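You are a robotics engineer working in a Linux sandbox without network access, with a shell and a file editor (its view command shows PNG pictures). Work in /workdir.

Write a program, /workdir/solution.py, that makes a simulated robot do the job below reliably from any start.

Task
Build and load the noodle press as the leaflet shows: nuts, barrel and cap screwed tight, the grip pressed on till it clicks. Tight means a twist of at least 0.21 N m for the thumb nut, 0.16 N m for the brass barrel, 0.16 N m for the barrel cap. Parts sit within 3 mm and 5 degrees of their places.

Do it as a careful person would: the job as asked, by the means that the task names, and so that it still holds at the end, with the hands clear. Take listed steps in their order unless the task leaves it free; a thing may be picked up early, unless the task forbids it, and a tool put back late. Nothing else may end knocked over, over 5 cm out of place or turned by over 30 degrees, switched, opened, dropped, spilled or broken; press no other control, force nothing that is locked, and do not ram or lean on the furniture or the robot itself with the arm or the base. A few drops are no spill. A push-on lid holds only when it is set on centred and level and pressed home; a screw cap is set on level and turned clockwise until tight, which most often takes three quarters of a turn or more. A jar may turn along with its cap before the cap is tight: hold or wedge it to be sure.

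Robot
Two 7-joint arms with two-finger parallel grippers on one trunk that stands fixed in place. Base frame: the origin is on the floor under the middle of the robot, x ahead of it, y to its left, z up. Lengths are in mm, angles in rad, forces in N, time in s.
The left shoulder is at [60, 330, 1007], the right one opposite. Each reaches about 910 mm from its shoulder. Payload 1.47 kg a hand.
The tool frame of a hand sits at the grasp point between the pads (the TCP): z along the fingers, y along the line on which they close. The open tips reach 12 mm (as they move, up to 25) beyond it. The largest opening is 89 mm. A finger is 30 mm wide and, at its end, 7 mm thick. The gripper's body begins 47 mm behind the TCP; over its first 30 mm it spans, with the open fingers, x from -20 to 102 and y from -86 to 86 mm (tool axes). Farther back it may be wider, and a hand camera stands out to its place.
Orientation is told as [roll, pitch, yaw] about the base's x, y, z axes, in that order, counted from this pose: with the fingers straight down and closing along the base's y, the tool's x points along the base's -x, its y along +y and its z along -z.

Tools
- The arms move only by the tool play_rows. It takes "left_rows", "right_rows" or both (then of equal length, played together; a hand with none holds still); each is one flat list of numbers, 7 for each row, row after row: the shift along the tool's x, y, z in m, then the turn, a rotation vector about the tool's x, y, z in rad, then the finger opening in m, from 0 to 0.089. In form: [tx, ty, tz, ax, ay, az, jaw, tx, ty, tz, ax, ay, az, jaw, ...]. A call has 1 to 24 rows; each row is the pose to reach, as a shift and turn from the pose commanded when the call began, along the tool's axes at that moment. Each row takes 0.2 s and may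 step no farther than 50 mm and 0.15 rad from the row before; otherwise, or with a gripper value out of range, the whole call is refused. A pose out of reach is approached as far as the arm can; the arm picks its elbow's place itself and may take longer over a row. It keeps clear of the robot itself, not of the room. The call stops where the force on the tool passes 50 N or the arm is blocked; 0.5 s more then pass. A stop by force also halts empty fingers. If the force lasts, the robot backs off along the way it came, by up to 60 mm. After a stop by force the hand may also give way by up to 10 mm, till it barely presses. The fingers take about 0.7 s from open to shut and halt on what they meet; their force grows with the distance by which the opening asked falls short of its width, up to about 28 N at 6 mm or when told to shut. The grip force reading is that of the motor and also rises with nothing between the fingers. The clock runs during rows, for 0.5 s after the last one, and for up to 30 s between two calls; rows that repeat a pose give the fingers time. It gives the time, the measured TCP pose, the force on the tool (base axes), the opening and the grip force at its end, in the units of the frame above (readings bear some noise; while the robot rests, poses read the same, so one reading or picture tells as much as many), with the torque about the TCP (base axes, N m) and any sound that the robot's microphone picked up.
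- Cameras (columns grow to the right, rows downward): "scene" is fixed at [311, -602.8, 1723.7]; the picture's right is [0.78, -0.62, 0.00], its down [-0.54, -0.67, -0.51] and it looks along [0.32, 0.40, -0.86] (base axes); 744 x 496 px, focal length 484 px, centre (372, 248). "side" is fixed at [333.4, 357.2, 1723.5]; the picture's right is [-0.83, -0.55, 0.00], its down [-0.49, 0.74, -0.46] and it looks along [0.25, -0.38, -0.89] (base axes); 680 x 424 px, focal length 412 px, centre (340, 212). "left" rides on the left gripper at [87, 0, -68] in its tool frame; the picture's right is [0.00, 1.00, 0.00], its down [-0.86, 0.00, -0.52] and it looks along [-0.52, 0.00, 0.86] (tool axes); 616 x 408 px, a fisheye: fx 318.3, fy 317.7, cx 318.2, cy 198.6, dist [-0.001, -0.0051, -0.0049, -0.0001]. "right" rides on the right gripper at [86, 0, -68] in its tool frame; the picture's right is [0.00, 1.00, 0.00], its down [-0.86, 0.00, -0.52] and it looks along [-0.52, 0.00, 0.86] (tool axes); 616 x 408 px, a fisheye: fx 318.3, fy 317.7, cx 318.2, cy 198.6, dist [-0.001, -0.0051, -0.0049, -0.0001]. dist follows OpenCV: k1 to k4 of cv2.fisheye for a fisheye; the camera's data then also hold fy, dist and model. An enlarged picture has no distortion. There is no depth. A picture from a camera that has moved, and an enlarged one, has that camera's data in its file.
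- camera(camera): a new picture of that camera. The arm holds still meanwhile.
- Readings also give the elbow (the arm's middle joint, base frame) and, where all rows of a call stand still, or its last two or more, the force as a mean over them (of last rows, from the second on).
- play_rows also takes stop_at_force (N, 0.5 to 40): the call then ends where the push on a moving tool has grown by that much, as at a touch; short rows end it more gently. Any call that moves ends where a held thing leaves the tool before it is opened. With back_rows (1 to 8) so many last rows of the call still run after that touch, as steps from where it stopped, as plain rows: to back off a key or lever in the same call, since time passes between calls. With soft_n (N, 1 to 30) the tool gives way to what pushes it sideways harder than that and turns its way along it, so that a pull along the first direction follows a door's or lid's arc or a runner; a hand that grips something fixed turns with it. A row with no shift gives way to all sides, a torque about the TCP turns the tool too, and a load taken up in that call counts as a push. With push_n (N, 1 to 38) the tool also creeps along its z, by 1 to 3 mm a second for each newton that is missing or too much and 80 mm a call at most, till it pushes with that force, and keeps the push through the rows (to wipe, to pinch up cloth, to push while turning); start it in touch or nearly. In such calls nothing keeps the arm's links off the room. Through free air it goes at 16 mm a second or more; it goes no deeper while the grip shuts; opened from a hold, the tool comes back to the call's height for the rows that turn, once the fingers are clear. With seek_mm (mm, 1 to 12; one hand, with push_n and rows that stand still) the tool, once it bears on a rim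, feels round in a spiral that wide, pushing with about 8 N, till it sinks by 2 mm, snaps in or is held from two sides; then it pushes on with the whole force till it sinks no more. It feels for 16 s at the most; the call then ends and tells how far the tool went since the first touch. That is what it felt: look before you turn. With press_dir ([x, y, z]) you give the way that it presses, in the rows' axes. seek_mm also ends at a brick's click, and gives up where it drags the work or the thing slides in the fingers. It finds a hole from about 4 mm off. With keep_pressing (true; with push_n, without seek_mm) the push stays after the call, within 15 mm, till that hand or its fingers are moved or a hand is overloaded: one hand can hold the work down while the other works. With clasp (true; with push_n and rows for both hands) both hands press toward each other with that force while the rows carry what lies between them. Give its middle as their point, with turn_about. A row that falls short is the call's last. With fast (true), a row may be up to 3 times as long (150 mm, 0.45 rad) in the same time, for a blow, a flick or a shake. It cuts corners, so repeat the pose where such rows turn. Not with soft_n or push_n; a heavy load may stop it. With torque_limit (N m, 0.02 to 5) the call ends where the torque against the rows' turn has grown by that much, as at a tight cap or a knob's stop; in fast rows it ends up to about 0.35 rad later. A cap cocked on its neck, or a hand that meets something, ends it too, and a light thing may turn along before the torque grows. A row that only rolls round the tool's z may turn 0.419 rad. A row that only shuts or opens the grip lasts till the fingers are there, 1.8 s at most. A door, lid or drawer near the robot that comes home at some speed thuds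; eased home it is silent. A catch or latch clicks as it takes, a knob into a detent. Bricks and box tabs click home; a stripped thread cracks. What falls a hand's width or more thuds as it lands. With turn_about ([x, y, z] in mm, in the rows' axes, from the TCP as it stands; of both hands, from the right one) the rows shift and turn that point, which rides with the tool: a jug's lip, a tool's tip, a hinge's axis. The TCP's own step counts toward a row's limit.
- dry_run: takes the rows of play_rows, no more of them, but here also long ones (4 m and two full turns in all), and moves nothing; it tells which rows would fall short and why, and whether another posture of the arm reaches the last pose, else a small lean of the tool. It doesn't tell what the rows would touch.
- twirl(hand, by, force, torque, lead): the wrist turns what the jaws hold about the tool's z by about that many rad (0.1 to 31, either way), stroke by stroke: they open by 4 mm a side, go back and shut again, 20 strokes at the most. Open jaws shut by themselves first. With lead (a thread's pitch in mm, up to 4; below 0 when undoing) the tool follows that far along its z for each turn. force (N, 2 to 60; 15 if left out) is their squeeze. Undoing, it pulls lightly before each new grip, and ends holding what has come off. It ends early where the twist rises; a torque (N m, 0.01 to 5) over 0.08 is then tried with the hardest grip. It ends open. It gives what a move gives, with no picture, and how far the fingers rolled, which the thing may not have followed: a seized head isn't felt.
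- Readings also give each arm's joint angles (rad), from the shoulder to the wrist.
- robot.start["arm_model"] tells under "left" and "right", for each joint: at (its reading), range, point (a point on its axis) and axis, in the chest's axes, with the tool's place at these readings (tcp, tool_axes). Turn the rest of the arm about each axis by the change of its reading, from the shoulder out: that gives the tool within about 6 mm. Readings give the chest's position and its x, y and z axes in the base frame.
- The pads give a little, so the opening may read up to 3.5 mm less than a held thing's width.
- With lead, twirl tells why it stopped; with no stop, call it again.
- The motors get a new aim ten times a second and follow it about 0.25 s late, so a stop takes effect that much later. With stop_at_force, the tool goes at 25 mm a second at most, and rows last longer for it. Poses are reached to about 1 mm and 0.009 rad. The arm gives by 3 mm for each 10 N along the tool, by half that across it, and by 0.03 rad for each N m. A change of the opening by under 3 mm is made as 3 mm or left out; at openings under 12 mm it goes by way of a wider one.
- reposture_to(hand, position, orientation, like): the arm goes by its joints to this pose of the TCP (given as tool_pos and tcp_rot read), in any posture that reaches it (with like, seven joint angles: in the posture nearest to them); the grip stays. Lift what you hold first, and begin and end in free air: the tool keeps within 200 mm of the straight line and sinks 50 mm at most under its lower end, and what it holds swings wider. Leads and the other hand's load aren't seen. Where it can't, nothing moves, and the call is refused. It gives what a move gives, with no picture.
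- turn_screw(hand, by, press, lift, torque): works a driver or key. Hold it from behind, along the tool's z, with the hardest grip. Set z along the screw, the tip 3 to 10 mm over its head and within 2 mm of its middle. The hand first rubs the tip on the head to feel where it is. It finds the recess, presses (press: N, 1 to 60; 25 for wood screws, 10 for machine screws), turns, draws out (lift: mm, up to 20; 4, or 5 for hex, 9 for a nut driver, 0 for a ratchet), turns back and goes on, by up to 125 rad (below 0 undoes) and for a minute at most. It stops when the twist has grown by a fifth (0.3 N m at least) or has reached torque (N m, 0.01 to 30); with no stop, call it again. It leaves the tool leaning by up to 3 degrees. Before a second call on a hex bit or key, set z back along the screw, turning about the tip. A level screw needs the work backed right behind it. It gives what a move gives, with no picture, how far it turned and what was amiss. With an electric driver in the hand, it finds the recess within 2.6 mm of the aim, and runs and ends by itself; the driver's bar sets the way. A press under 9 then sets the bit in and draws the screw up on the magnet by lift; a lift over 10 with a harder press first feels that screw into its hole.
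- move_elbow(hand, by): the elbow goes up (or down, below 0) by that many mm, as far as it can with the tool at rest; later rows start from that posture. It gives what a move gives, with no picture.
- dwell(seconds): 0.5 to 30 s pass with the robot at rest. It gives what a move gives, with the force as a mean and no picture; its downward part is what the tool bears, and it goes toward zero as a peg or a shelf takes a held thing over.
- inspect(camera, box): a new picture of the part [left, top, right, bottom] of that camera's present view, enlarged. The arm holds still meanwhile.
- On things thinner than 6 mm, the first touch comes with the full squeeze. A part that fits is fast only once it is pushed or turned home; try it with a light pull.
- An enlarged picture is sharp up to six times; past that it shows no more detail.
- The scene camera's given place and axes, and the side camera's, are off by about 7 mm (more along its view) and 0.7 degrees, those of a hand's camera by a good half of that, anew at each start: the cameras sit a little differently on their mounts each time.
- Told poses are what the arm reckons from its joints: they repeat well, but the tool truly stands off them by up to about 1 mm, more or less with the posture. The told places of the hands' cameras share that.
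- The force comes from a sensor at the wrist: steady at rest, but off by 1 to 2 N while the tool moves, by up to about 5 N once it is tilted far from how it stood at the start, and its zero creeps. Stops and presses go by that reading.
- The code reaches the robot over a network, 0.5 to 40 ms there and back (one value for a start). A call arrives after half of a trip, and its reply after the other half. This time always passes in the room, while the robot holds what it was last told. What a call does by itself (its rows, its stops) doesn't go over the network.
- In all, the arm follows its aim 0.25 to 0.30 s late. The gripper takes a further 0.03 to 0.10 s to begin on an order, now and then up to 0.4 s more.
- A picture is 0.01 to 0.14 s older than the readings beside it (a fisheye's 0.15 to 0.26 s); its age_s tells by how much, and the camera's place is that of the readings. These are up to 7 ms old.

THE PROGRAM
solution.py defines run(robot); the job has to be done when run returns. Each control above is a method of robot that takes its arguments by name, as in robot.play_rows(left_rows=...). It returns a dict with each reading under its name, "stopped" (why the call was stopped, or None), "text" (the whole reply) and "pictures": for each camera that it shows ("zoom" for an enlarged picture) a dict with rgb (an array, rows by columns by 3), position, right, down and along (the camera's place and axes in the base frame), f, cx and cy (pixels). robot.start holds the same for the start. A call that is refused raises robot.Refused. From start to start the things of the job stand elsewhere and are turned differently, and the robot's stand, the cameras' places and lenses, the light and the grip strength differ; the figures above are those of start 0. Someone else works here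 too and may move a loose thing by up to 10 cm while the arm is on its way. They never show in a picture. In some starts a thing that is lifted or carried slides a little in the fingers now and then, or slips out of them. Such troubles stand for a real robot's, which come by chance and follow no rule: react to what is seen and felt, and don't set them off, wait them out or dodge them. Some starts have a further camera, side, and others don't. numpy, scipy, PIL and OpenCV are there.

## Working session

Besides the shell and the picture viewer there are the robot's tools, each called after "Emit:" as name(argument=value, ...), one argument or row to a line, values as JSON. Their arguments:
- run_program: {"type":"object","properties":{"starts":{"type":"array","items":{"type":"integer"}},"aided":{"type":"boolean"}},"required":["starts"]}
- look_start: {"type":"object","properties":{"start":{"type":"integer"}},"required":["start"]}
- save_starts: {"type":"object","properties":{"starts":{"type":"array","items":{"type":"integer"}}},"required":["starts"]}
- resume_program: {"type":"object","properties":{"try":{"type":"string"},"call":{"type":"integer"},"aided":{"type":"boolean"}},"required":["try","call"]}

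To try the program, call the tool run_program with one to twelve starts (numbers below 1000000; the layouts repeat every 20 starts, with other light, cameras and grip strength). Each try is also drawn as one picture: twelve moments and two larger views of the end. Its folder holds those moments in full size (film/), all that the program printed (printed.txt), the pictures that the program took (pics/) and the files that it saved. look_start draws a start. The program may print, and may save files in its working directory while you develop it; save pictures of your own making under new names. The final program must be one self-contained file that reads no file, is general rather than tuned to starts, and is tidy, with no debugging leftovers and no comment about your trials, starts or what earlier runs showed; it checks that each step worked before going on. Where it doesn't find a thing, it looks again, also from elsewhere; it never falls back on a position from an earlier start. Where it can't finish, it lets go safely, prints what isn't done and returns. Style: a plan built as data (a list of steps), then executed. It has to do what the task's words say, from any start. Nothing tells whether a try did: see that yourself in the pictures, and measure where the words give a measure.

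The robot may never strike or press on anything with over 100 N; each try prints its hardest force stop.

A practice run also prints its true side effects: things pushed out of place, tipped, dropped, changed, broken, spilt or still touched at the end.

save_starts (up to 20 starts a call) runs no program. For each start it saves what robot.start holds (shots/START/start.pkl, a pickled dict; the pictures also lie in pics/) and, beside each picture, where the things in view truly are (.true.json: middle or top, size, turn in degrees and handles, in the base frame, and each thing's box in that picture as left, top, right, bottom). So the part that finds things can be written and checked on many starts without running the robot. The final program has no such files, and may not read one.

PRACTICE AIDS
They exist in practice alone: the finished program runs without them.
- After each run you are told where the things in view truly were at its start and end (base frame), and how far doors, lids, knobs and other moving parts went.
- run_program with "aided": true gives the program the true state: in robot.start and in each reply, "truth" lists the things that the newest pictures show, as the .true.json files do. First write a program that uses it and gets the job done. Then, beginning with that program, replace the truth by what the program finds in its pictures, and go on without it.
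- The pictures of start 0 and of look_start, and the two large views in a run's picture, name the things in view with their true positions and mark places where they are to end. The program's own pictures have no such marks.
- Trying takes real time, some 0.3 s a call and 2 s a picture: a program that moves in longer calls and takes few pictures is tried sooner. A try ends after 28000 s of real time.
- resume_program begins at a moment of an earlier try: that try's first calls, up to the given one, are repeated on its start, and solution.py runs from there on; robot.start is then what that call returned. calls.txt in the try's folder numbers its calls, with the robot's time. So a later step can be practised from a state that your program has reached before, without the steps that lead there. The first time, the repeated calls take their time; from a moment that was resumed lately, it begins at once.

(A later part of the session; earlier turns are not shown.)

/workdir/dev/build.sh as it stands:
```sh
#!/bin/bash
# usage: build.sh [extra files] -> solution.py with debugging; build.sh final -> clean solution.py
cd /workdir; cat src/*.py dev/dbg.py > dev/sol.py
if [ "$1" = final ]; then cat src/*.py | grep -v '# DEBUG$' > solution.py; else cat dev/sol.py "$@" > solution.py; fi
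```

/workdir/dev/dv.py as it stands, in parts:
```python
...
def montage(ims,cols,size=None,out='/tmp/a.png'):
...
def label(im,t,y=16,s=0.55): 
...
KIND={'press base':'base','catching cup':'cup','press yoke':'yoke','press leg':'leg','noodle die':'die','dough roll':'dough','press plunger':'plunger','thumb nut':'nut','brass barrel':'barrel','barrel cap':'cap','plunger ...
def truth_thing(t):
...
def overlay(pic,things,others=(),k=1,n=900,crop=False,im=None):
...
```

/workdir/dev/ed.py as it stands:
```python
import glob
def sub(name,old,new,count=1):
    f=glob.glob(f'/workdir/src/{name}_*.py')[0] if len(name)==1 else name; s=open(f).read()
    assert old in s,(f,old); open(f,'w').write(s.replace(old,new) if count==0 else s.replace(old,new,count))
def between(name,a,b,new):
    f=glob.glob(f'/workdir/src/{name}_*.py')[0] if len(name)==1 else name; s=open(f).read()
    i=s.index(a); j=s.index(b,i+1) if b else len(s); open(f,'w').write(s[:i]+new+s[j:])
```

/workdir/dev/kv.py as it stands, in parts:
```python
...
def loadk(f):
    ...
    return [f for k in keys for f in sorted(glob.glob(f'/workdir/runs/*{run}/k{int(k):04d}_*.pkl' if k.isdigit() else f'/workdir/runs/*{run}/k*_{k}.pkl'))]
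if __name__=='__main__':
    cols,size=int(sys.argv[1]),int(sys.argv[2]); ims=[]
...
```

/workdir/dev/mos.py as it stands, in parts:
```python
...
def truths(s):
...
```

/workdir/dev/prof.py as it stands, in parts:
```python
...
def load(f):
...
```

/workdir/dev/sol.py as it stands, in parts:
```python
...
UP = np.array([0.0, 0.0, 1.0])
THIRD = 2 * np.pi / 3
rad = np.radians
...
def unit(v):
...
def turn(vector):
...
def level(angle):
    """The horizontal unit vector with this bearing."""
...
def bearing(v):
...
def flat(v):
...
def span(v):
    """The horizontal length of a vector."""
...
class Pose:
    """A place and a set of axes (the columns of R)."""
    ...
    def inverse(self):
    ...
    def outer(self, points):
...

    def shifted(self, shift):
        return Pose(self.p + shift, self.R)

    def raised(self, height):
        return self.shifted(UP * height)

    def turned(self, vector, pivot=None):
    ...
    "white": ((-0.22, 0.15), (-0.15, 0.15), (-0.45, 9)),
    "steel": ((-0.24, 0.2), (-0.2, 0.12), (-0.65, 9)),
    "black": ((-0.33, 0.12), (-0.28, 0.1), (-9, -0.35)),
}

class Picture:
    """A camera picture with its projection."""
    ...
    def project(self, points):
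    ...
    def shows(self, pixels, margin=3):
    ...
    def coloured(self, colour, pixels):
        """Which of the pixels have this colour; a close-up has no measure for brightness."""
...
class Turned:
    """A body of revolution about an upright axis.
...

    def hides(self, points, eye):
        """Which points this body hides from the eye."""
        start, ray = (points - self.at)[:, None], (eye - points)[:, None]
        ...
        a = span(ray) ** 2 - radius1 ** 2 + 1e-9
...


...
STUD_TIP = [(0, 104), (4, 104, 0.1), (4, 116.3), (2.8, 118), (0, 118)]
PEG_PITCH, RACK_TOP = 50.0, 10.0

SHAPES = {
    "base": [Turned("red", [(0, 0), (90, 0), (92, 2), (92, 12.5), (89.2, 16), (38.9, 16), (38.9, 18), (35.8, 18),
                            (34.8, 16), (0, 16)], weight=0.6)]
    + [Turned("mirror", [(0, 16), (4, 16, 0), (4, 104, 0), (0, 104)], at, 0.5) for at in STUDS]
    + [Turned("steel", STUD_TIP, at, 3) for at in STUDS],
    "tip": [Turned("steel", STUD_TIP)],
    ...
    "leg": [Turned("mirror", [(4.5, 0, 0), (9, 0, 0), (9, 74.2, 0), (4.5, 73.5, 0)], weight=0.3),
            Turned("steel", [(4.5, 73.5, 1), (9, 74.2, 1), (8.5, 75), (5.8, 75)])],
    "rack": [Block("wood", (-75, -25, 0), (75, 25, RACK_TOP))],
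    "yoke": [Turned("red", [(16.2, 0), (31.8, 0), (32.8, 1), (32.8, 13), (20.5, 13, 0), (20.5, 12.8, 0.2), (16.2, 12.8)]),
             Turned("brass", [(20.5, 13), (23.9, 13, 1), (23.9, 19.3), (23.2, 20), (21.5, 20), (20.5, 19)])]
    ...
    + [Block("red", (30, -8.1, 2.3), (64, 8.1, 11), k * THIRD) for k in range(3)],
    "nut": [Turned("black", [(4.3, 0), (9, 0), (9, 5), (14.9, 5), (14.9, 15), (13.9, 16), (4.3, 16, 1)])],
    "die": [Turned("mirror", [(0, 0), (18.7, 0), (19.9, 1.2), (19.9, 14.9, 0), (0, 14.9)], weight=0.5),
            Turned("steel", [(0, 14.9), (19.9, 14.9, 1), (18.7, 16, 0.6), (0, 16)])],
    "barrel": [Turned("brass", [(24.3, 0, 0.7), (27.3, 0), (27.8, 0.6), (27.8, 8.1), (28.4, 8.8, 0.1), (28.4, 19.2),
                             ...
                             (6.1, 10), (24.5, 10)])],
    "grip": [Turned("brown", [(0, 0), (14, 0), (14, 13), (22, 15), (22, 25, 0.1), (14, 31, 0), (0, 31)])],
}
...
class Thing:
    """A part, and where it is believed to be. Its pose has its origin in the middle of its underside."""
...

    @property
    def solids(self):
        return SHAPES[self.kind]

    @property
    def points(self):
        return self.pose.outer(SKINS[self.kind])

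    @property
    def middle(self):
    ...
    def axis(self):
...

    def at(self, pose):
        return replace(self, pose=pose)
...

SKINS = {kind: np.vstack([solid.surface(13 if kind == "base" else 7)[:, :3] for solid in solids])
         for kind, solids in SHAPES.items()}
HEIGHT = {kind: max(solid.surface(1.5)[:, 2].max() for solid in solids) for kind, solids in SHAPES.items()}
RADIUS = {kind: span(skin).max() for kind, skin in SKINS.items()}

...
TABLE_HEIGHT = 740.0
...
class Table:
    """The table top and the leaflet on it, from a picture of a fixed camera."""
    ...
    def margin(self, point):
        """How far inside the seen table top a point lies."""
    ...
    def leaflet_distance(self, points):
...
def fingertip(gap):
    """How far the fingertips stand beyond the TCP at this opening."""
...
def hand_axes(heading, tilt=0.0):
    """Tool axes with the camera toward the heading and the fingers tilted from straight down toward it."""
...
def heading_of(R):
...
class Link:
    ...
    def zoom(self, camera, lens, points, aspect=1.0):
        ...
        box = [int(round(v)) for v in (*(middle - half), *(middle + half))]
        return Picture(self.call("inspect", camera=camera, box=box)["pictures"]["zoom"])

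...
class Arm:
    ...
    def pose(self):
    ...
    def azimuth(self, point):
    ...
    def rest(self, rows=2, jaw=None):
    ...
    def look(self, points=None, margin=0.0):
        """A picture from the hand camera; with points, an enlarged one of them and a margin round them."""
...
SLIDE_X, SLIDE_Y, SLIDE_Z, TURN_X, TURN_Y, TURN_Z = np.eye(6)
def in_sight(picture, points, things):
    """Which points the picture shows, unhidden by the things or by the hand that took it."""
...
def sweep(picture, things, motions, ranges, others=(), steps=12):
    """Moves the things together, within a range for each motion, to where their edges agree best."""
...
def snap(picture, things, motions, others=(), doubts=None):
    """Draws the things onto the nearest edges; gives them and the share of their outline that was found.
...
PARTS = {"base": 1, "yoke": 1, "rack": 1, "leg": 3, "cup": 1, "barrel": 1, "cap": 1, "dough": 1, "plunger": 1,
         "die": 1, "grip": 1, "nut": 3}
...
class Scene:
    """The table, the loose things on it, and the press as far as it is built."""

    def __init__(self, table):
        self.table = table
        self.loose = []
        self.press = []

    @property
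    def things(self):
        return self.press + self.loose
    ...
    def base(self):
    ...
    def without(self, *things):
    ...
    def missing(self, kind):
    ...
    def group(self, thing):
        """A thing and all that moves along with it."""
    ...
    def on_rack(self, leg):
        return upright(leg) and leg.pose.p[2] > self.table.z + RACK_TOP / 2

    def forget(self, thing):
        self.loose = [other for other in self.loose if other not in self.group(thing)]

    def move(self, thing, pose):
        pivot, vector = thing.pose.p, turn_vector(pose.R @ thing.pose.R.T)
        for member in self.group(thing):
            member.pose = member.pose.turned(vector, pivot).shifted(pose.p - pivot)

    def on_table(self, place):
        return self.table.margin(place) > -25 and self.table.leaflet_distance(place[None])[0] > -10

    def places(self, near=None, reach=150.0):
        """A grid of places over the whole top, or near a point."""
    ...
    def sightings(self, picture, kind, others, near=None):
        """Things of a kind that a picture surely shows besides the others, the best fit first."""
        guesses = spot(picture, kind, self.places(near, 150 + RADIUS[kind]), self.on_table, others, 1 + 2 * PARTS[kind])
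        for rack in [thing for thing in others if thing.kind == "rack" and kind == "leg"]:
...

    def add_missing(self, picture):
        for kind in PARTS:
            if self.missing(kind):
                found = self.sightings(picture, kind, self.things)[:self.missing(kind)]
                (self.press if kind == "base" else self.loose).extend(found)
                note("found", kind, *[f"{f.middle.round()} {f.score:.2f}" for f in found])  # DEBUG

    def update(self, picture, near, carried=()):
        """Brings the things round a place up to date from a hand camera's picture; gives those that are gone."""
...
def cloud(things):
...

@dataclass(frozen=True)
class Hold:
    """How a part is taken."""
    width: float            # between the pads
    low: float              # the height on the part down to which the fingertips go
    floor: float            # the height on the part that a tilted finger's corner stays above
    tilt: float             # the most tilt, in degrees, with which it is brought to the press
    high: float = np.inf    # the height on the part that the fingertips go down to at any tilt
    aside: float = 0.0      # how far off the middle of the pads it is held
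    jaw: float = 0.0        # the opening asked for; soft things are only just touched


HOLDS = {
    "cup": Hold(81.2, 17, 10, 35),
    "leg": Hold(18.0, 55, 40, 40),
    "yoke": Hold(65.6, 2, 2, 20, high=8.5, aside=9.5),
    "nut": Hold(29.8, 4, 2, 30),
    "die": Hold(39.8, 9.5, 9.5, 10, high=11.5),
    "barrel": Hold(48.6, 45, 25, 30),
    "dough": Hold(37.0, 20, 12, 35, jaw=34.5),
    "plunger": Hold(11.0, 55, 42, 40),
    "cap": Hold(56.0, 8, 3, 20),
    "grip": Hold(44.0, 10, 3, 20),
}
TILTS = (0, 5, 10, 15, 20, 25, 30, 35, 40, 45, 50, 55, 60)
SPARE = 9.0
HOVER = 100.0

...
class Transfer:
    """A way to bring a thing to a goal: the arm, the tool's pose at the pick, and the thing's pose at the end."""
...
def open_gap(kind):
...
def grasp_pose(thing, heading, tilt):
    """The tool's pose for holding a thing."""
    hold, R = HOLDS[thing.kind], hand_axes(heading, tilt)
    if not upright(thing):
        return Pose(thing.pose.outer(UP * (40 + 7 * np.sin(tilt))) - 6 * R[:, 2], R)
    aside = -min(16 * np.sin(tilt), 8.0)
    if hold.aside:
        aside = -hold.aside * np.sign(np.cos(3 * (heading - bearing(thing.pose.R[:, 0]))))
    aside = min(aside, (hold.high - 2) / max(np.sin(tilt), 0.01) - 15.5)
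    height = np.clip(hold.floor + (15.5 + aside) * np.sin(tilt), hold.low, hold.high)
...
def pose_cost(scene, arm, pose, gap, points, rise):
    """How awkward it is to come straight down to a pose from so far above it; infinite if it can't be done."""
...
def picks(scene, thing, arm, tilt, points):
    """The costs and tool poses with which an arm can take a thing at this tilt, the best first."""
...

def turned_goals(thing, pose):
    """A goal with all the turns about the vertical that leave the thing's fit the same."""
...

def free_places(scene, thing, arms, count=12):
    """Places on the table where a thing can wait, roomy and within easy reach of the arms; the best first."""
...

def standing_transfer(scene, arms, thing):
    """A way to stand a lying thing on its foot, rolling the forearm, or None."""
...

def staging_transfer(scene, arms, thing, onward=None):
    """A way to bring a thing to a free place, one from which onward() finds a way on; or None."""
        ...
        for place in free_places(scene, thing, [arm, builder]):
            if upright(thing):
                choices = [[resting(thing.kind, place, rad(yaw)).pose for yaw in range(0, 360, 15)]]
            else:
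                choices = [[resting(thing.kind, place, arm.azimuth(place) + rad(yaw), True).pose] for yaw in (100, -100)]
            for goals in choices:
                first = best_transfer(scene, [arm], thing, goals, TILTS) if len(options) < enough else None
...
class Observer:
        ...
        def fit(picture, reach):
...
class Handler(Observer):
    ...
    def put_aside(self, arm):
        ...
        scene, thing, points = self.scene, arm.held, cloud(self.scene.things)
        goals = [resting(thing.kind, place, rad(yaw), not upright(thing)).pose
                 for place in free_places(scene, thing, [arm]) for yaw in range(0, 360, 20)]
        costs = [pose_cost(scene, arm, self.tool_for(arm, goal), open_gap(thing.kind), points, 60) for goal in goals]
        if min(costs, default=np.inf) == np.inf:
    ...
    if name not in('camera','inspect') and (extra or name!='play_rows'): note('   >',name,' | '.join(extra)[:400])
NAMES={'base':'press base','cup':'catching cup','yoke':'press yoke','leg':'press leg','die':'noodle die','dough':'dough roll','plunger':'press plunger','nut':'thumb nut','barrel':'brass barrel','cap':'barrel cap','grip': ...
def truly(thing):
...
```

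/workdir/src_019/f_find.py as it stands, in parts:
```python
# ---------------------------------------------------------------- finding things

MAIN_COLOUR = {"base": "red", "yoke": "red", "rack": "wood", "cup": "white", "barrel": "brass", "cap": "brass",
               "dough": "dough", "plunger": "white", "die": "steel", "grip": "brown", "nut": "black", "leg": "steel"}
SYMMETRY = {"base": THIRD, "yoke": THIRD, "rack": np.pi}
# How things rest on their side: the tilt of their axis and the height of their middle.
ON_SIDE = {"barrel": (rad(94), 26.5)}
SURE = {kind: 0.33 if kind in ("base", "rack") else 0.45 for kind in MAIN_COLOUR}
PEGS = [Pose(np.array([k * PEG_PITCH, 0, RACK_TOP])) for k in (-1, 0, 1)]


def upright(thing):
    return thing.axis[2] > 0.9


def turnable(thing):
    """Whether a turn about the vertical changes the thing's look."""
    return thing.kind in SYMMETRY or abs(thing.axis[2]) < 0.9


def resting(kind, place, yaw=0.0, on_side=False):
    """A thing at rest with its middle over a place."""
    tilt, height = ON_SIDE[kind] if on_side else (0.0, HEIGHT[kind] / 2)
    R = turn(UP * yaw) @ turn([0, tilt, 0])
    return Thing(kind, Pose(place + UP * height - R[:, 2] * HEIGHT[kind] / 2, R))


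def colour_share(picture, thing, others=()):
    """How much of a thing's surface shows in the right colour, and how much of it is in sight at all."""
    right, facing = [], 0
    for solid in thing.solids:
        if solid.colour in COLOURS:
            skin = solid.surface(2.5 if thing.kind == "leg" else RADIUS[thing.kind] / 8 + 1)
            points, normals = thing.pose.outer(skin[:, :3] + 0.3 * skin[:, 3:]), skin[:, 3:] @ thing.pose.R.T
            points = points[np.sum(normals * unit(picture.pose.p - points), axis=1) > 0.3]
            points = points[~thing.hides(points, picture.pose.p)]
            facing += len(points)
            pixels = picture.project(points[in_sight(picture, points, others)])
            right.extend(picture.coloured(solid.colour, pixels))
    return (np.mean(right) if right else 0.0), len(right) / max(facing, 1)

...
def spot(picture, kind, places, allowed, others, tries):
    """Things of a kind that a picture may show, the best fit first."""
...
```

View /tmp/a.png

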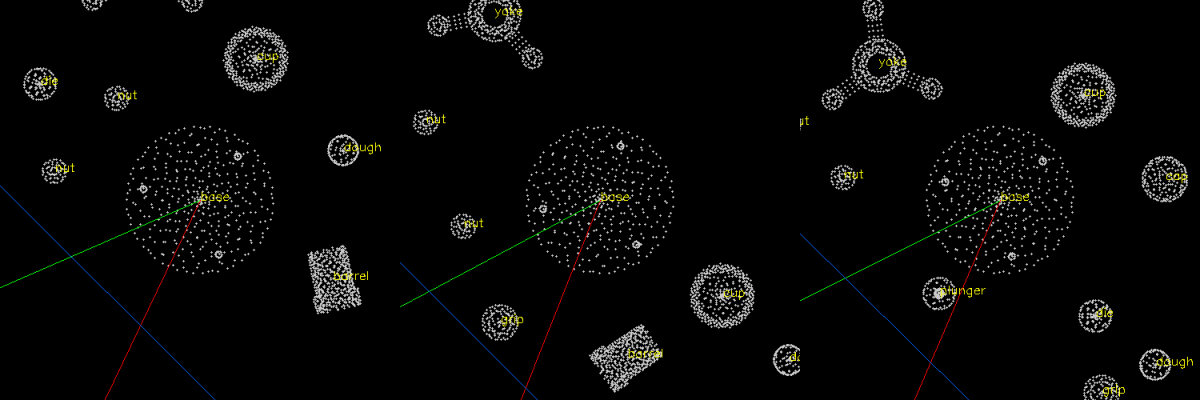

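```bash
cd /workdir/dev; python - <<'EOF'
from ed import *
# ---- colours and shapes
sub('a','''    "steel": ((-0.24, 0.2), (-0.2, 0.12), (-0.65, 9)),
''','''    "steel": ((-0.24, 0.2), (-0.2, 0.12), (-0.65, 9)),
    "mirror": ((-0.24, 0.2), (-0.2, 0.12), (-0.65, 9)),
''')
sub('b','''Turned("steel", [(4.5, 73.5, 1)''','''Turned("mirror", [(4.5, 73.5, 1)''')
sub('b','''Turned("steel", [(0, 14.9)''','''Turned("mirror", [(0, 14.9)''')
sub('b','''[Turned("black", [(4.3, 0), (9, 0), (9, 5), (14.9, 5), (14.9, 15), (13.9, 16), (4.3, 16, 1)])]''',
 '''[Turned("black", [(4.3, 1.3, 1), (5.8, 0), (8.6, 0, 0.7), (8.8, 5), (13.9, 5), (14.9, 6), (14.9, 15), (13.9, 16),
                             (4.3, 16, 1)])]''')
sub('b','''[(0, 0), (14, 0), (14, 13), (22, 15), (22, 25, 0.1), (14, 31, 0), (0, 31)]''','''[(0, 12), (4.3, 12, 0), (4.3, 0, 1), (14, 0), (14, 13), (22, 15), (22, 25, 0.1), (14, 31, 0),
                              (0, 31)]''')
sub('b','''PEG_PITCH, RACK_TOP = 50.0, 10.0
''','''RACK_TOP = 10.0
PEGS = [Pose(np.array([x, 0, RACK_TOP])) for x in (-50, 0, 50)]
''')
sub('b','''(75, 25, RACK_TOP))],''','''(75, 25, RACK_TOP))]
    + [Turned("wood", [(0, 0), (3.8, 0), (3.8, 18), (0, 18)], peg.p, 0.1) for peg in PEGS],''')
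sub('b','''    def at(self, pose):''','''    @property
    def tilt(self):
        return np.arctan2(span(self.axis), self.axis[2])

    @property
    def bottom(self):
        return self.pose.p[2] + (FINE_SKINS[self.kind] @ self.pose.R[2]).min()

    def at(self, pose):''')
sub('b','''    def hides(self, points, eye):
        return np.any([solid''','''    def shifted(self, shift):
        return self.at(self.pose.shifted(shift))

    def hides(self, points, eye):
        return np.any([solid''')
between('b','SKINS = {kind','RADIUS = ','''def skin(kind, spacing):
    return np.vstack([solid.surface(spacing)[:, :3] for solid in SHAPES[kind]])


SKINS = {kind: skin(kind, 13 if kind == "base" else 7) for kind in SHAPES}
FINE_SKINS = {kind: skin(kind, 1.5) for kind in SHAPES}
HEIGHT = {kind: points[:, 2].max() for kind, points in FINE_SKINS.items()}
''')
sub('b','span(skin).max() for kind, skin in SKINS','span(points).max() for kind, points in SKINS')
open('/workdir/src/f_find.py','w').write('''# ---------------------------------------------------------------- finding things

MAIN_COLOUR = {kind: solids[0].colour for kind, solids in SHAPES.items()}
SYMMETRY = {"base": THIRD, "yoke": THIRD, "rack": np.pi}
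SURE = {kind: 0.33 if kind in ("base", "rack") else 0.45 for kind in SHAPES}
# The tilts, in degrees, with which a part may come to rest. Those that end at 90 are alike at both ends.
RESTS = {"cup": (0, 73, 180), "leg": (0, 90), "nut": (0, 90, 180), "die": (0, 90), "barrel": (0, 94, 180),
         "dough": (0, 90), "plunger": (0, 103), "cap": (0, 90, 180), "grip": (0, 59, 90, 180)}


def upright(thing):
    return thing.axis[2] > 0.9


def lying(thing):
    return abs(thing.axis[2]) <= 0.9


def turnable(thing):
    """Whether a turn about the vertical changes the thing's look."""
    return thing.kind in SYMMETRY or lying(thing)


def resting(kind, place, R):
    """A thing with these axes that rests on the table with its middle over a place."""
    thing = Thing(kind, Pose(place - R[:, 2] * HEIGHT[kind] / 2, R))
    return thing.shifted(UP * (TABLE_HEIGHT - thing.bottom))


def settled(thing, eye, others):
    """A thing moved along the line of sight till it rests on the table or on one of the flat things there."""
    ray = (eye - thing.middle) / (eye - thing.middle)[2]
    thing = thing.shifted(ray * (TABLE_HEIGHT - thing.bottom))
    flats = [other for other in others if other.kind in SYMMETRY and other.pose.p[2] < TABLE_HEIGHT + 5
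             and span(other.middle - thing.middle) < 130]
    points = thing.points - 3 * unit(flat(thing.points - thing.middle)) + 0.5 * UP
    clear = (rise for rise in range(20)
             if all(other.hides(points + rise * ray, points + rise * ray + 20 * UP).mean() < 0.03 for other in flats))
    return thing.shifted(ray * next(clear, 20))


def face(picture, thing, solid):
    """The points of one of a thing's solids that show its colour; a mirror does where it mirrors the ceiling."""
    surface = solid.surface(2.5 if thing.kind == "leg" else RADIUS[thing.kind] / 8 + 1)
    points, normals = thing.pose.outer(surface[:, :3] + 0.3 * surface[:, 3:]), surface[:, 3:] @ thing.pose.R.T
    rays = unit(picture.pose.p - points)
    facing = np.sum(normals * rays, axis=1)
    points = points[(facing > 0.3) & ((2 * facing * normals[:, 2] - rays[:, 2] > 0.2) | (solid.colour != "mirror"))]
    return points[~thing.hides(points, picture.pose.p)]


def face_middle(picture, thing):
    """The middle of what a thing shows in its main colour."""
    faces = [face(picture, thing, solid) for solid in thing.solids if solid.colour == MAIN_COLOUR[thing.kind]]
    return np.vstack([thing.middle, *faces]).mean(0)


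def colour_share(picture, thing, others=()):
    """How much of a thing's surface shows in the right colour, and how much of it is in sight at all."""
    faces = [face(picture, thing, solid) for solid in thing.solids]
    right = np.concatenate([picture.coloured(solid.colour, picture.project(points[in_sight(picture, points, others)]))
                            for solid, points in zip(thing.solids, faces)])
    return right.sum() / max(len(right), 1), len(right) / max(sum(map(len, faces)), 1)


def match(picture, things, reach, swing=0.2, others=()):
    """Fits resting things near where they are believed to be; the first one's score tells how well."""
    motions = [SLIDE_X, SLIDE_Y, TURN_Z] if turnable(things[0]) else [SLIDE_X, SLIDE_Y]
    swept = sweep(picture, things, motions, [reach, reach, swing][:len(motions)], others, 20 - 5 * len(motions))
    if things[0].kind == "base":
        swept = sweep(picture, snap(picture, swept, motions[:2], others)[0], [TURN_Z], [2 * swing], others, 60)
    things, found = max((snap(picture, start, motions, others) for start in (things, swept)), key=lambda fit: fit[1])
    colour, seen = colour_share(picture, things[0], [*things[1:], *others])
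    return [replace(things[0], score=found * min(colour / 0.7, 1.0) * min(seen / 0.3, 1.0)), *things[1:]]


def recognise(picture, kind, tilts, mark, others, yaw=0.0):
    """The best fit of a thing, at rest with one of the tilts or leaning on something, that shows round a mark."""
    def best_of(guesses, reach, swing):
        fits = [match(picture, [settled(guess, picture.pose.p, others)], reach, swing, others)[0] for guess in guesses]
        return max(fits, key=lambda thing: thing.score)

    guesses = []
    for tilt in tilts:
        period = SYMMETRY.get(kind, 0.1) if tilt % 180 == 0 else np.pi if tilts[-1] == 90 else 2 * np.pi
        for swing in np.arange(-period / 2, period / 2 - 0.01, rad(30)):
            guess = resting(kind, mark, turn(UP * (yaw + swing)) @ turn([0, rad(tilt), 0]))
            guesses.append(guess.shifted(mark - face_middle(picture, guess)))
    best = best_of([best_of(guesses, 8 + RADIUS[kind] / 4, rad(17))], 5, 0.1)
    if lying(best) and any(span(other.points - best.middle).min() < 45 for other in others if other.kind in SYMMETRY):
        across = unit(np.cross(UP, best.axis))
        leaning = best_of([best.at(best.pose.turned(across * rad(lean), best.middle)) for lean in (-18, -9, 9, 18)], 8, 0.25)
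        best = leaning if leaning.score > 1.15 * best.score else best
    return best


def likely_marks(picture, kind, places, others):
    """Where over a grid of places there are patches of a kind's colour and size, the likeliest first."""
    cell = span(places[0, 1] - places[0, 0])
    marks = places + UP * min(HEIGHT[kind] * 0.7, 25 if kind in ("cup", "barrel", "dough", "grip") else 11)
    cover = picture.coloured(MAIN_COLOUR[kind], picture.project(marks)).astype(np.float32)
    cover[cover > 0] *= in_sight(picture, marks[cover > 0] + 15 * unit(picture.pose.p - marks[cover > 0]), others)
    size = np.clip(RADIUS[kind] / 2, HEIGHT[kind] / 7, 25 if kind == "rack" else 45) / cell
    patch = cv2.GaussianBlur(cover, (0, 0), size) - 0.8 * cv2.GaussianBlur(cover, (0, 0), 2 * size)
    peaks = (patch > 0.04) & (patch == ndimage.maximum_filter(patch, int(2 * size) + 3))
    return marks[peaks][np.argsort(-patch[peaks])]


def overlaps(thing, other):
    """Whether two things would stand in each other."""
    points = np.vstack([other.points, other.middle])
    points = points[(points[:, 2] > thing.bottom + 3) & (points[:, 2] < thing.points[:, 2].max() + 20)]
    nearest = span(points - thing.middle).min(initial=np.inf)
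    return nearest < 0.7 * min(RADIUS[thing.kind], 28) and {thing.kind, other.kind} != {"leg", "rack"}


''')
# ---- scene
sub('g','''        self.press = []
''','''        self.press = []
        self.tumbled = {"barrel"}
        self.refuted = []
''')
sub('g','''    """The table, the loose things on it, and the press as far as it is built."""''','''    """The table, the loose things on it, and the press as far as it is built.

    Tumbled kinds may lie any way up; refuted things were looked for closely and were not there.
    """''')
sub('g','leg.pose.p[2] > self.table.z + RACK_TOP / 2','abs(leg.pose.p[2] - self.table.z - RACK_TOP) < 2')
sub('g','''        self.loose = [other for other in self.loose if other not in self.group(thing)]
''','''        self.loose = [other for other in self.loose if other not in self.group(thing)]
        self.refuted.append(thing)

    def tilts(self, kind):
        return RESTS.get(kind, (0,)) if kind in self.tumbled else (0,)
''')
between('g','        guesses = spot(','    def add_missing','''        marks = filter(self.on_table, likely_marks(picture, kind, self.places(near, 150 + RADIUS[kind]), others))
        guesses = sorted((recognise(picture, kind, self.tilts(kind), mark, others)
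                          for mark in itertools.islice(marks, 1 + 2 * PARTS[kind])), key=lambda thing: -thing.score)
        for rack in [thing for thing in others if thing.kind == "rack" and kind == "leg"]:
            guesses = [match(picture, [Thing(kind, rack.pose @ peg)], 12, others=others)[0] for peg in PEGS] + guesses
        found, barred = [], others if picture.tool else others + [thing for thing in self.refuted if thing.kind == kind]
        for guess in guesses:
            if guess.score > SURE[kind] and not any(overlaps(guess, other) for other in barred + found):
                found.append(guess)
        return found

''')
sub('g','''    def add_missing(self, picture):
''','''    def add_missing(self, picture):
        """Takes in the things not yet known that a picture shows; a fixed camera is first lined up on the base."""
        if self.press and not picture.tool:
            seen = match(picture, self.press, 35)[0]
            if seen.score > 0.85 * SURE["base"]:
                picture.pose = picture.pose.shifted(self.base.middle - seen.middle)
''')
sub('g','''f"{f.middle.round()} {f.score:.2f}" for f in found])  # DEBUG

    def update''','''f"{f.middle.round()} {np.degrees(f.tilt):.0f} {f.score:.2f}" for f in found])  # DEBUG

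    def update''')
# ---- grasps
between('h','''@dataclass(frozen=True)
class Hold''','SPARE = ','''@dataclass(frozen=True)
class Hold:
    """How a part is taken."""
    width: float            # between the pads
    low: float              # the height on the part down to which the fingertips go
    floor: float            # the height on the part that a tilted finger's corner stays above
    waist: float            # the height on the part at which it is held when it is not upright
    tilt: float             # the most tilt, in degrees, with which it is brought to the press
    high: float = np.inf    # the height on the part that the fingertips go down to at any tilt
    aside: float = 0.0      # how far off the middle of the pads it is held
    jaw: float = 0.0        # the opening asked for; soft things are only just touched


HOLDS = {
    "cup": Hold(81.2, 17, 10, 24, 35),
    "leg": Hold(18.0, 55, 40, 38, 40),
    "yoke": Hold(65.6, 2, 2, 7, 20, high=8.5, aside=9.5),
    "nut": Hold(29.8, 4, 2, 11, 30),
    "die": Hold(39.8, 9.5, 9.5, 11, 10, high=11.5),
    "barrel": Hold(48.6, 45, 25, 45, 30),
    "dough": Hold(37.0, 20, 12, 21, 35, jaw=34.5),
    "plunger": Hold(11.0, 55, 42, 42, 40),
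    "cap": Hold(56.0, 8, 3, 11, 20),
    "grip": Hold(44.0, 10, 3, 20, 20),
}
TILTS = range(0, 66, 5)
''')
between('h','''    hold, R = HOLDS[thing.kind], hand_axes(heading, tilt)''','''    aside = -min(16''','''    hold, R = HOLDS[thing.kind], hand_axes(heading, tilt)
    if not upright(thing):
        waist = thing.pose.outer(UP * (hold.waist if lying(thing) else HEIGHT[thing.kind] - hold.waist))
        inward = R @ (15.5, 0, -min(0.6 * hold.waist, 16))
        corner = waist - inward * min((waist[2] - thing.bottom - 2.7) / inward[2], 1)
        return Pose(corner - R @ (-15.5, 0, fingertip(hold.width)), R)
''')
sub('h','''    if not upright(thing):
        return bearing(thing.axis)''','''    if lying(thing):
        return bearing(thing.axis)''')
between('h','def standing_transfer','def staging_transfer','''def righting_transfer(scene, arms, thing):
    """A way to tip a thing up, on to its foot if one roll of the forearm goes that far; or None."""
    if upright(thing):
        return None
    angle = max(thing.tilt - rad(rest) for rest in RESTS[thing.kind] if thing.tilt - rad(rest) < rad(113))
    options, points = [], cloud(scene.without(thing))
    for arm in arms:
        starts = [(cost, pick) for tilt in TILTS if rad(tilt + 45) > min(angle, rad(109))
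                  for cost, pick in picks(scene, thing, arm, rad(tilt), points)
                  if cost < tilt + 35 and pick.R[:, 0] @ flat(thing.axis) < 0.01 and abs(arm.swing(pick)) > rad(35)]
        places = free_places(scene, thing, [arm]) if starts else []
        for (cost, pick), place, swing in itertools.product(starts[:4], places, range(40, 111, 23)):
            yaw = arm.azimuth(place) + np.sign(arm.swing(pick)) * rad(swing) - heading_of(pick.R)
            goal = resting(thing.kind, place, turn(UP * yaw) @ turn(-angle * pick.R[:, 1]) @ thing.pose.R).pose
            end = goal @ thing.pose.inverse() @ pick
            options.append(Transfer(cost + pose_cost(scene, arm, end, open_gap(thing.kind), points, 60), arm, pick, goal))
    return min((option for option in options if option.cost < np.inf), key=lambda option: option.cost, default=None)


''')
between('h','''            if upright(thing):
                choices''','''            for goals in choices''','''            pose = resting(thing.kind, place, thing.pose.R).pose
            across = arm.azimuth(place) - bearing(thing.axis) + rad([100, -100])
            choices = [[pose.turned(UP * yaw, place)] for yaw in across] if lying(thing) else [spins(pose, 15)]
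''')
between('h','def turned_goals','def free_places','''def spins(pose, step, pivot=None):
    """A pose turned about the vertical by all multiples of so many degrees."""
    return [pose.turned(UP * rad(yaw), pivot) for yaw in range(0, 360, step)]


def turned_goals(thing, pose):
    """A goal with all the turns about the vertical that leave the thing's fit the same."""
    return spins(pose, 120 if thing.kind == "yoke" else 10)


''')
between('j','''        goals = [resting(thing.kind, place, rad(yaw)''','''        costs = [pose_cost(scene, arm, self.tool_for''','''        goals = [goal for place in free_places(scene, thing, [arm])
                 for goal in spins(resting(thing.kind, place, thing.pose.R).pose, 20, place)]
''')
EOF
./build.sh; cat > det2.py <<'EOF'
from kv import *
from mos import truths
import multiprocessing as mp
def one(f):
    p,old,_,tr=loadk(f); s=int(f.split('start')[1].split('/')[0]); S=Scene(Table(Picture(pickle.load(open(f'/workdir/shots/{s%20}/start.pkl','rb'))['pictures']['scene'])))
    t0=time.time(); S.add_missing(p); msg=''
    for t in old:
        n=[u for u in S.things if u.kind==t.kind and span(u.middle-t.middle)<5]
        if not n: msg+=f' lost {t.kind} {t.score:.2f}'
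        elif n[0].score<t.score-0.08 or abs(n[0].middle[2]-t.middle[2])>2 or n[0].axis@t.axis<0.99: msg+=f' {t.kind} {t.score:.2f}->{n[0].score:.2f} {(n[0].middle-t.middle).round()} {np.degrees(n[0].tilt):.0f}'
    for u in S.things:
        if not any(u.kind==t.kind and span(u.middle-t.middle)<5 for t in old): msg+=f' new {u.kind} {u.score:.2f} e{min(span(u.middle-t.middle) for t in truths(s)+old if t.kind==u.kind):.0f}'
    return f'{s} {time.time()-t0:.0f}s {msg}'
if __name__=='__main__':
    F=[sorted(glob.glob(d+'/k*_survey.pkl'))[:1] for d in sorted(glob.glob('/workdir/runs/01[89]_*')+glob.glob('/workdir/runs/022*'))]
    print(*mp.Pool().map(one,[f[0] for f in F if f]),sep=' | ')
EOF
export OMP_NUM_THREADS=1; nproc; time python det2.py
```

```text
1
60 21s  | 61 22s  | 64 22s  | 75 21s  | 80 21s  | 82 21s  | 84 23s  | 85 21s  | 86 24s  | 88 22s  | 90 22s  | 92 22s  | 95 23s  | 96 22s  | 98 18s  | 99 21s  | 19 20s  | 2 20s  lost barrel 0.74 | 5 18s  | 8 17s  new barrel 0.75 e7
real	3m47.821s
user	6m58.508s
sys	0m0.437s
```

```bash
cd /workdir/dev; export OMP_NUM_THREADS=1; python - <<'EOF' 2>&1 | cut -c1-150 | head -50
from det2 import *
import cProfile,pstats
f=sorted(glob.glob('/workdir/runs/022_start2/k*_survey.pkl'))[0]
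p,old,_,tr=loadk(f); S=Scene(Table(Picture(pickle.load(open(f'/workdir/shots/2/start.pkl','rb'))['pictures']['scene'])))
pr=cProfile.Profile(); pr.runcall(S.add_missing,p); pstats.Stats(pr).sort_stats('cumtime').print_stats(16)
b=[t for t in old if t.kind=='barrel'][0]; print(b.middle,b.axis)
M=likely_marks(p,'barrel',S.places(),S.things[:7]); print(M[:6],[S.on_table(m) for m in M[:6]])
for m in M[:4]:
    r=recognise(p,'barrel',RESTS['barrel'],m,S.things[:7]); print(r.middle,r.axis,r.score)
EOF
```

```text
         25639345 function calls (25570442 primitive calls) in 27.263 seconds

   Ordered by: cumulative time
   List reduced from 338 to 16 due to restriction <16>

   ncalls  tottime  percall  cumtime  percall filename:lineno(function)
        1    0.000    0.000   27.269   27.269 /workdir/dev/sol.py:1112(add_missing)
       12    0.000    0.000   27.266    2.272 /workdir/dev/sol.py:1099(sightings)
13164/210    0.007    0.000   26.652    0.127 {built-in method builtins.sorted}
       53    0.000    0.000   26.651    0.503 /workdir/dev/sol.py:1102(<genexpr>)
       41    0.002    0.000   26.649    0.650 /workdir/dev/sol.py:976(recognise)
      150    0.003    0.000   26.628    0.178 /workdir/dev/sol.py:965(match)
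       83    0.001    0.000   26.546    0.320 /workdir/dev/sol.py:978(best_of)
     1682    0.055    0.000   21.659    0.013 /workdir/dev/sol.py:761(__init__)
      310    0.141    0.000   18.322    0.059 /workdir/dev/sol.py:833(snap)
83890/27986    0.017    0.000   17.635    0.001 {built-in method builtins.max}
      450    0.001    0.000   17.627    0.039 /workdir/dev/sol.py:971(<genexpr>)
     3364    0.093    0.000   12.664    0.004 /workdir/dev/sol.py:762(trace)
     7642    1.539    0.000   11.758    0.002 /workdir/dev/sol.py:228(outline)
    24616    0.163    0.000    9.426    0.000 /workdir/dev/sol.py:386(hides)
     3727    0.179    0.000    9.411    0.003 /workdir/dev/sol.py:746(in_sight)
     3364    0.029    0.000    8.832    0.003 /workdir/dev/sol.py:771(shown)


[ 613.46 -472.84  766.5 ] [ 0.97  0.22 -0.07]
[[ 827.23 -125.32  765.  ]
 [ 800.49 -449.43  765.  ]
 [ 705.66  274.21  765.  ]
 [ 624.56 -466.12  765.  ]
 [ 649.71  261.99  765.  ]
 [ 613.73  257.85  765.  ]] [True, True, True, True, True, True]
[ 837.8  -140.22  777.5 ] [0. 0. 1.] 0.23830981876497132
[ 806.18 -418.08  767.03] [ 0.9   0.42 -0.07] 0.1045576812939905
[694.77 268.77 779.18] [-0.92 -0.14 -0.37] 0.30059212931042256
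[ 613.38 -472.21  767.03] [ 0.97  0.22 -0.07] 0.7353769872702648
```

```bash
cd /workdir/dev; export OMP_NUM_THREADS=1; python - <<'EOF'
from ed import *
between('g','''        marks = filter(self.on_table''','    def add_missing','''        pegs = [rack.pose @ peg for rack in others if (rack.kind, kind) == ("rack", "leg") for peg in PEGS]
        marks = filter(self.on_table, likely_marks(picture, kind, self.places(near, 150 + RADIUS[kind]), others))
        guesses = itertools.chain((match(picture, [Thing(kind, peg)], 12, others=others)[0] for peg in pegs),
                                  (recognise(picture, kind, self.tilts(kind), mark, others)
                                   for mark in itertools.islice(marks, 5 + PARTS[kind])))
        found, wanted = [], PARTS[kind] - sum(other.kind == kind for other in others)
        barred = others if picture.tool else others + [thing for thing in self.refuted if thing.kind == kind]
        while sum(thing.score > SURE[kind] + 0.12 for thing in found) < wanted and (guess := next(guesses, None)):
            rivals = [thing for thing in found if overlaps(guess, thing)]
            if guess.score > max([SURE[kind]] + [rival.score for rival in rivals]):
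                if not any(overlaps(guess, other) for other in barred):
                    found = [thing for thing in found if thing not in rivals] + [guess]
        return sorted(found, key=lambda thing: -thing.score)[:wanted]

''')
sub('g','self.sightings(picture, kind, self.things)[:self.missing(kind)]','self.sightings(picture, kind, self.things)')
sub('f','''    cover[cover > 0] *= in_sight(picture, marks[cover > 0] + 15 * unit(picture.pose.p - marks[cover > 0]), others)''',
'''    cover[cover > 0] *= in_sight(picture, marks[cover > 0], [other for other in others if other.kind != "base"])''')
sub('f','''    guesses = []
    for tilt in tilts:''','''    guesses, others = [], [other for other in others if span(other.middle - mark) < 200 + RADIUS[other.kind]]
    for tilt in tilts:''')
EOF
./build.sh; sed -i 's/mp.Pool().map/map/' det2.py; time python det2.py
cat > det3.py <<'EOF'
from kv import *
from mos import truths
# tumbled parts: fixed-camera search and close-up re-fit
def rep(u,tr):
    L=[t for t in tr if KIND.get(t['name'])==u.kind]
    if not L: return f'{u.kind}?'
    t=min(L,key=lambda t:span(t['centre']-u.middle)); tt=t['tilt']; ut=np.degrees(u.tilt)
    if RESTS.get(u.kind,(0,))[-1]==90: tt=min(tt,180-tt); ut=min(ut,180-ut)
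    return t,tt,ut,u.middle-t['centre']
for f in sorted(glob.glob('/workdir/runs/022*/k*_after.pkl')) if 'a' in sys.argv[1] else ():
    p,_,_,tr=loadk(f); s=int(f.split('start')[1].split('/')[0]); S=Scene(Table(Picture(pickle.load(open(f'/workdir/shots/{s%20}/start.pkl','rb'))['pictures']['scene'])))
    S.press=truths(s)[:1]; S.tumbled=set(RESTS); t0=time.time(); S.add_missing(p); msg=''; used=[]
    for u in S.loose:
        if u.kind=='rack': continue
        r=rep(u,tr)
        if isinstance(r,str): msg+=' '+r; continue
        t,tt,ut,e=r
        if span(e)<25: used.append(t)
        if span(e)>(25 if u.kind=='yoke' else 12) or abs(tt-ut)>8 or abs(e[2])>3: msg+=f' BAD({u.kind} {tt}/{ut:.0f} {e.round()} {u.score:.2f})'
        elif tt>20: msg+=f' {u.kind}{tt}:{u.score:.2f}'
    print(f[-22:-10],f'{time.time()-t0:.0f}s',msg,'| missed',[(KIND[t['name']],t['tilt']) for t in tr if KIND.get(t['name']) in HOLDS and t not in used],flush=True)
EOF
time python det3.py a
```

```text
60 9s  | 61 11s  | 64 8s  | 75 9s  | 80 9s  | 82 12s  | 84 11s  | 85 17s  | 86 10s  | 88 16s  | 90 14s  | 92 11s  | 95 10s  | 96 10s  | 98 11s  | 99 11s  | 19 11s  | 2 10s  | 5 10s  | 8 10s  new barrel 0.75 e7
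tart19/k0276 21s  leg90:0.84 leg90:0.73 BAD(leg 90/90 [470.  95.   1.] 0.57) barrel94:0.63 cap180:0.79 dough90:0.80 grip180:0.76 BAD(nut 62/0 [ 52.  57. -82.] 0.78) BAD(nut 62/180 [  64. -186.  -82.] 0.69) | missed [('leg', 90), ('nut', 0), ('nut', 62)]
tart19/k0285 28s  leg90:0.75 BAD(leg 90/90 [ 436. -268.    1.] 0.52) BAD(leg 90/90 [ 512. -322.    1.] 0.49) barrel94:0.73 cap180:0.85 dough90:0.87 grip180:0.82 BAD(nut 62/180 [ 55.  68. -82.] 0.83) BAD(nut 62/0 [  63. -165.  -82.] 0.63) | missed [('leg', 90), ('leg', 90), ('nut', 0), ('nut', 62)]
start2/k0294 29s  BAD(leg 90/90 [ 243. -481.    1.] 0.57) BAD(leg 90/90 [ 502. -620.    1.] 0.56) BAD(leg 90/90 [ 420. -518.    1.] 0.54) dough90:0.86 plunger103:0.60 grip180:0.70 BAD(nut 180/0 [-3.  4.  0.] 0.79) BAD(nut 0/180 [ 14. 122.   0.] 0.68) | missed [('cup', 0), ('leg', 138), ('leg', 90), ('leg', 90), ('nut', 32)]
start2/k0301 30s  BAD(leg 90/90 [471. -93.   1.] 0.64) BAD(leg 90/0 [  60. -222.   44.] 0.57) BAD(leg 90/90 [ 241. -453.    1.] 0.57) BAD(cup 0/73 [199.  81.  18.] 0.53) dough90:0.86 plunger103:0.71 grip180:0.74 BAD(nut 0/0 [ 17. 106.   0.] 0.87) BAD(nut 180/0 [ 2. -6.  0.] 0.83) | missed [('cup', 0), ('leg', 138), ('leg', 90), ('leg', 90), ('die', 180), ('nut', 32)]
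start5/k0278 49s  leg90:0.68 BAD(leg 72/90 [355. 106. -10.] 0.56) BAD(leg 72/90 [ 192. -229.  -10.] 0.54) dough90:0.68 nut90:0.76 BAD(nut 45/90 [-3.  5.  4.] 0.57) | missed [('cup', 0), ('leg', 72), ('leg', 90), ('plunger', 92), ('barrel', 0)]
start5/k0287 62s  BAD(leg 72/90 [ 2. -1.  4.] 0.70) BAD(leg 72/90 [ 450. -417.  -10.] 0.60) BAD(leg 72/90 [ 217. -260.  -10.] 0.59) BAD(cup 0/73 [201. -29.  18.] 0.47) dough90:0.83 BAD(die 0/90 [-146. -124.   12.] 0.59) nut90:0.79 BAD(nut 45/0 [-1. -1. -3.] 0.52) | missed [('cup', 0), ('leg', 90), ('leg', 90), ('die', 180), ('plunger', 92), ('nut', 0), ('barrel', 0), ('grip', 0)]
start8/k0284 41s  leg90:0.79 BAD(leg 0/90 [ 510. -376.  -28.] 0.50) BAD(leg 0/90 [  22. -622.  -28.] 0.47) barrel94:0.76 dough90:0.89 die90:0.73 grip59:0.73 BAD(nut 0/90 [ -20. -112.    7.] 0.48) | missed [('cup', 0), ('leg', 0), ('leg', 90), ('nut', 0), ('nut', 0), ('nut', 0)]
start8/k0291 52s  BAD(leg 90/90 [449.  20.   1.] 0.56) leg90:0.56 barrel94:0.64 dough90:0.90 BAD(die 90/90 [-57. 327.  -0.] 0.51) grip59:0.45 | missed [('cup', 0), ('leg', 90), ('die', 90), ('nut', 0)]
real	3m41.201s
user	3m43.607s
sys	0m1.276s

real	5m11.690s
user	5m16.327s
sys	0m2.424s
```

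```bash
cd /workdir/dev; export OMP_NUM_THREADS=1; python - <<'EOF'
from ed import *
between('g','''    def on_table(''','''    def places(''','''    def on_table(self, eye, point):
        """Whether a point lies over the table and is not seen against the leaflet."""
        sight = np.linspace(point, point + 400 * unit(eye - point), 30)
        return self.table.margin(point) > -25 and self.table.leaflet_distance(sight).min() > 5

''')
sub('g','''        marks = filter(self.on_table, likely_marks(''','''        on_table = partial(self.on_table, picture.pose.p)
        marks = filter(on_table, likely_marks(''')
sub('g','if not any(overlaps(guess, other) for other in barred):','if on_table(guess.middle) and not any(overlaps(guess, other) for other in barred):')
EOF
./build.sh
cat > det3.py <<'EOF'
from kv import *
from mos import truths
def fold(k,t): return min(t,180-t) if RESTS.get(k,(0,))[-1]==90 else t
ims=[]
for f in sorted(glob.glob('/workdir/runs/022*/k*_after.pkl')):
    p,_,_,tr=loadk(f); s=int(f.split('start')[1].split('/')[0]); S=Scene(Table(Picture(pickle.load(open(f'/workdir/shots/{s%20}/start.pkl','rb'))['pictures']['scene'])))
    S.press=truths(s)[:1]; S.tumbled=set(RESTS); msg=''
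    seen=match(p,S.press,35)[0]; p.pose=p.pose.shifted(S.base.middle-seen.middle); S.loose=S.sightings(p,'rack',S.things)
    T=sorted([t for t in tr if KIND.get(t['name']) in HOLDS and 700<t['centre'][2]<800 and p.shows(p.project(np.array(t['centre'],float)),25)],key=lambda t:t['name']!='press yoke')
    for t in T:
        k=KIND[t['name']]; tt=truth_thing(t); c=np.array(t['centre'],float)
        marks=[face_middle(p,tt)] if t['tilt']<5 else [c+35*level(a) for a in np.arange(0,6.2,0.8)] if k=='plunger' else [c]
        u=max((recognise(p,k,S.tilts(k),m,S.things) for m in marks),key=lambda u:u.score); u.t=t; S.loose.append(u)
    for u in S.loose:
        if u.kind=='rack': continue
        F=[v for v in S.sightings(p,u.kind,S.without(u)) if span(v.middle-u.t['centre'])<25]
        if not F or abs(fold(u.kind,np.degrees(F[0].tilt))-fold(u.kind,u.t['tilt']))>8:
            v=F[0] if F else u; msg+=f" {'WRONG' if F else 'MISS'} {u.kind}{u.t['tilt']}/{np.degrees(v.tilt):.0f}:{v.score:.2f}"; ims.append(label(cv2.resize(overlay(p,[v],k=4,n=150,crop=True),(200,200)),f'{s} {u.kind} {"W" if F else "M"}'))
    for k in RESTS:
        PARTS[k]+=1; F=S.sightings(p,k,S.things); PARTS[k]-=1
        for v in F: msg+=f' FALSE {k}{np.degrees(v.tilt):.0f}:{v.score:.2f}@{v.middle[:2].round()}'; ims.append(label(cv2.resize(overlay(p,[v],k=4,n=150,crop=True),(200,200)),f'{s} {k} F'))
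    print(f[-22:-10],msg,flush=True)
montage(ims,8)
EOF
time python det3.py
```

```text
tart19/k0276  MISS leg90/90:0.84 MISS leg90/90:0.73 MISS leg90/90:0.60 MISS nut0/90:0.00 FALSE leg90:0.80@[ 738. -378.] FALSE nut0:0.78@[ 613. -420.] FALSE nut180:0.69@[ 625. -663.] FALSE dough90:0.46@[598. 211.] FALSE cap90:0.45@[786. 341.]
tart19/k0285  MISS leg90/90:0.61 MISS nut0/99:0.01 FALSE leg90:0.54@[ 725. -389.] FALSE nut180:0.83@[ 616. -409.] FALSE nut0:0.63@[ 624. -642.]
start2/k0294  WRONG nut180/0:0.79 FALSE leg90:0.72@[ 806. -354.] FALSE nut180:0.68@[551. 230.] FALSE nut90:0.46@[ 477. -791.]
start2/k0301  WRONG nut180/0:0.83 FALSE leg90:0.46@[ 954. -382.] FALSE leg90:0.46@[ 964. -119.] FALSE nut0:0.86@[554. 214.] FALSE dough90:0.48@[682. 223.] FALSE cap90:0.48@[762. 327.]
Still running in the background as job /tmp/bash_jobs.1000/8ca19434ff8c (pid 6824).
```

```bash
for i in $(seq 55); do [ -f /tmp/bash_jobs.1000/8ca19434ff8c/rc ] && break; sleep 10; done; tail -n +5 /tmp/bash_jobs.1000/8ca19434ff8c/stdout; cat /tmp/bash_jobs.1000/8ca19434ff8c/stderr
```

```text
start5/k0278  MISS plunger92/94:0.63 WRONG nut45/90:0.57 MISS barrel0/0:0.59 FALSE leg90:0.65@[ 796. -248.] FALSE dough90:0.50@[745. 220.] FALSE cap90:0.60@[474. 155.]
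start5/k0287  WRONG leg72/90:0.70 MISS plunger92/103:0.69 MISS nut0/0:0.36 WRONG nut45/0:0.52 MISS barrel0/0:0.81 FALSE leg90:0.70@[ 784. -269.]
start8/k0284  MISS leg0/0:0.80 MISS nut0/0:0.18 MISS nut0/90:0.38 FALSE nut90:0.54@[ 477. -657.]
start8/k0291  FALSE nut0:0.77@[ 494. -588.] FALSE cap0:0.80@[ 659. -621.] FALSE cap90:0.60@[ 478. -112.]

real	19m51.576s
user	20m5.648s
sys	0m12.325s
```

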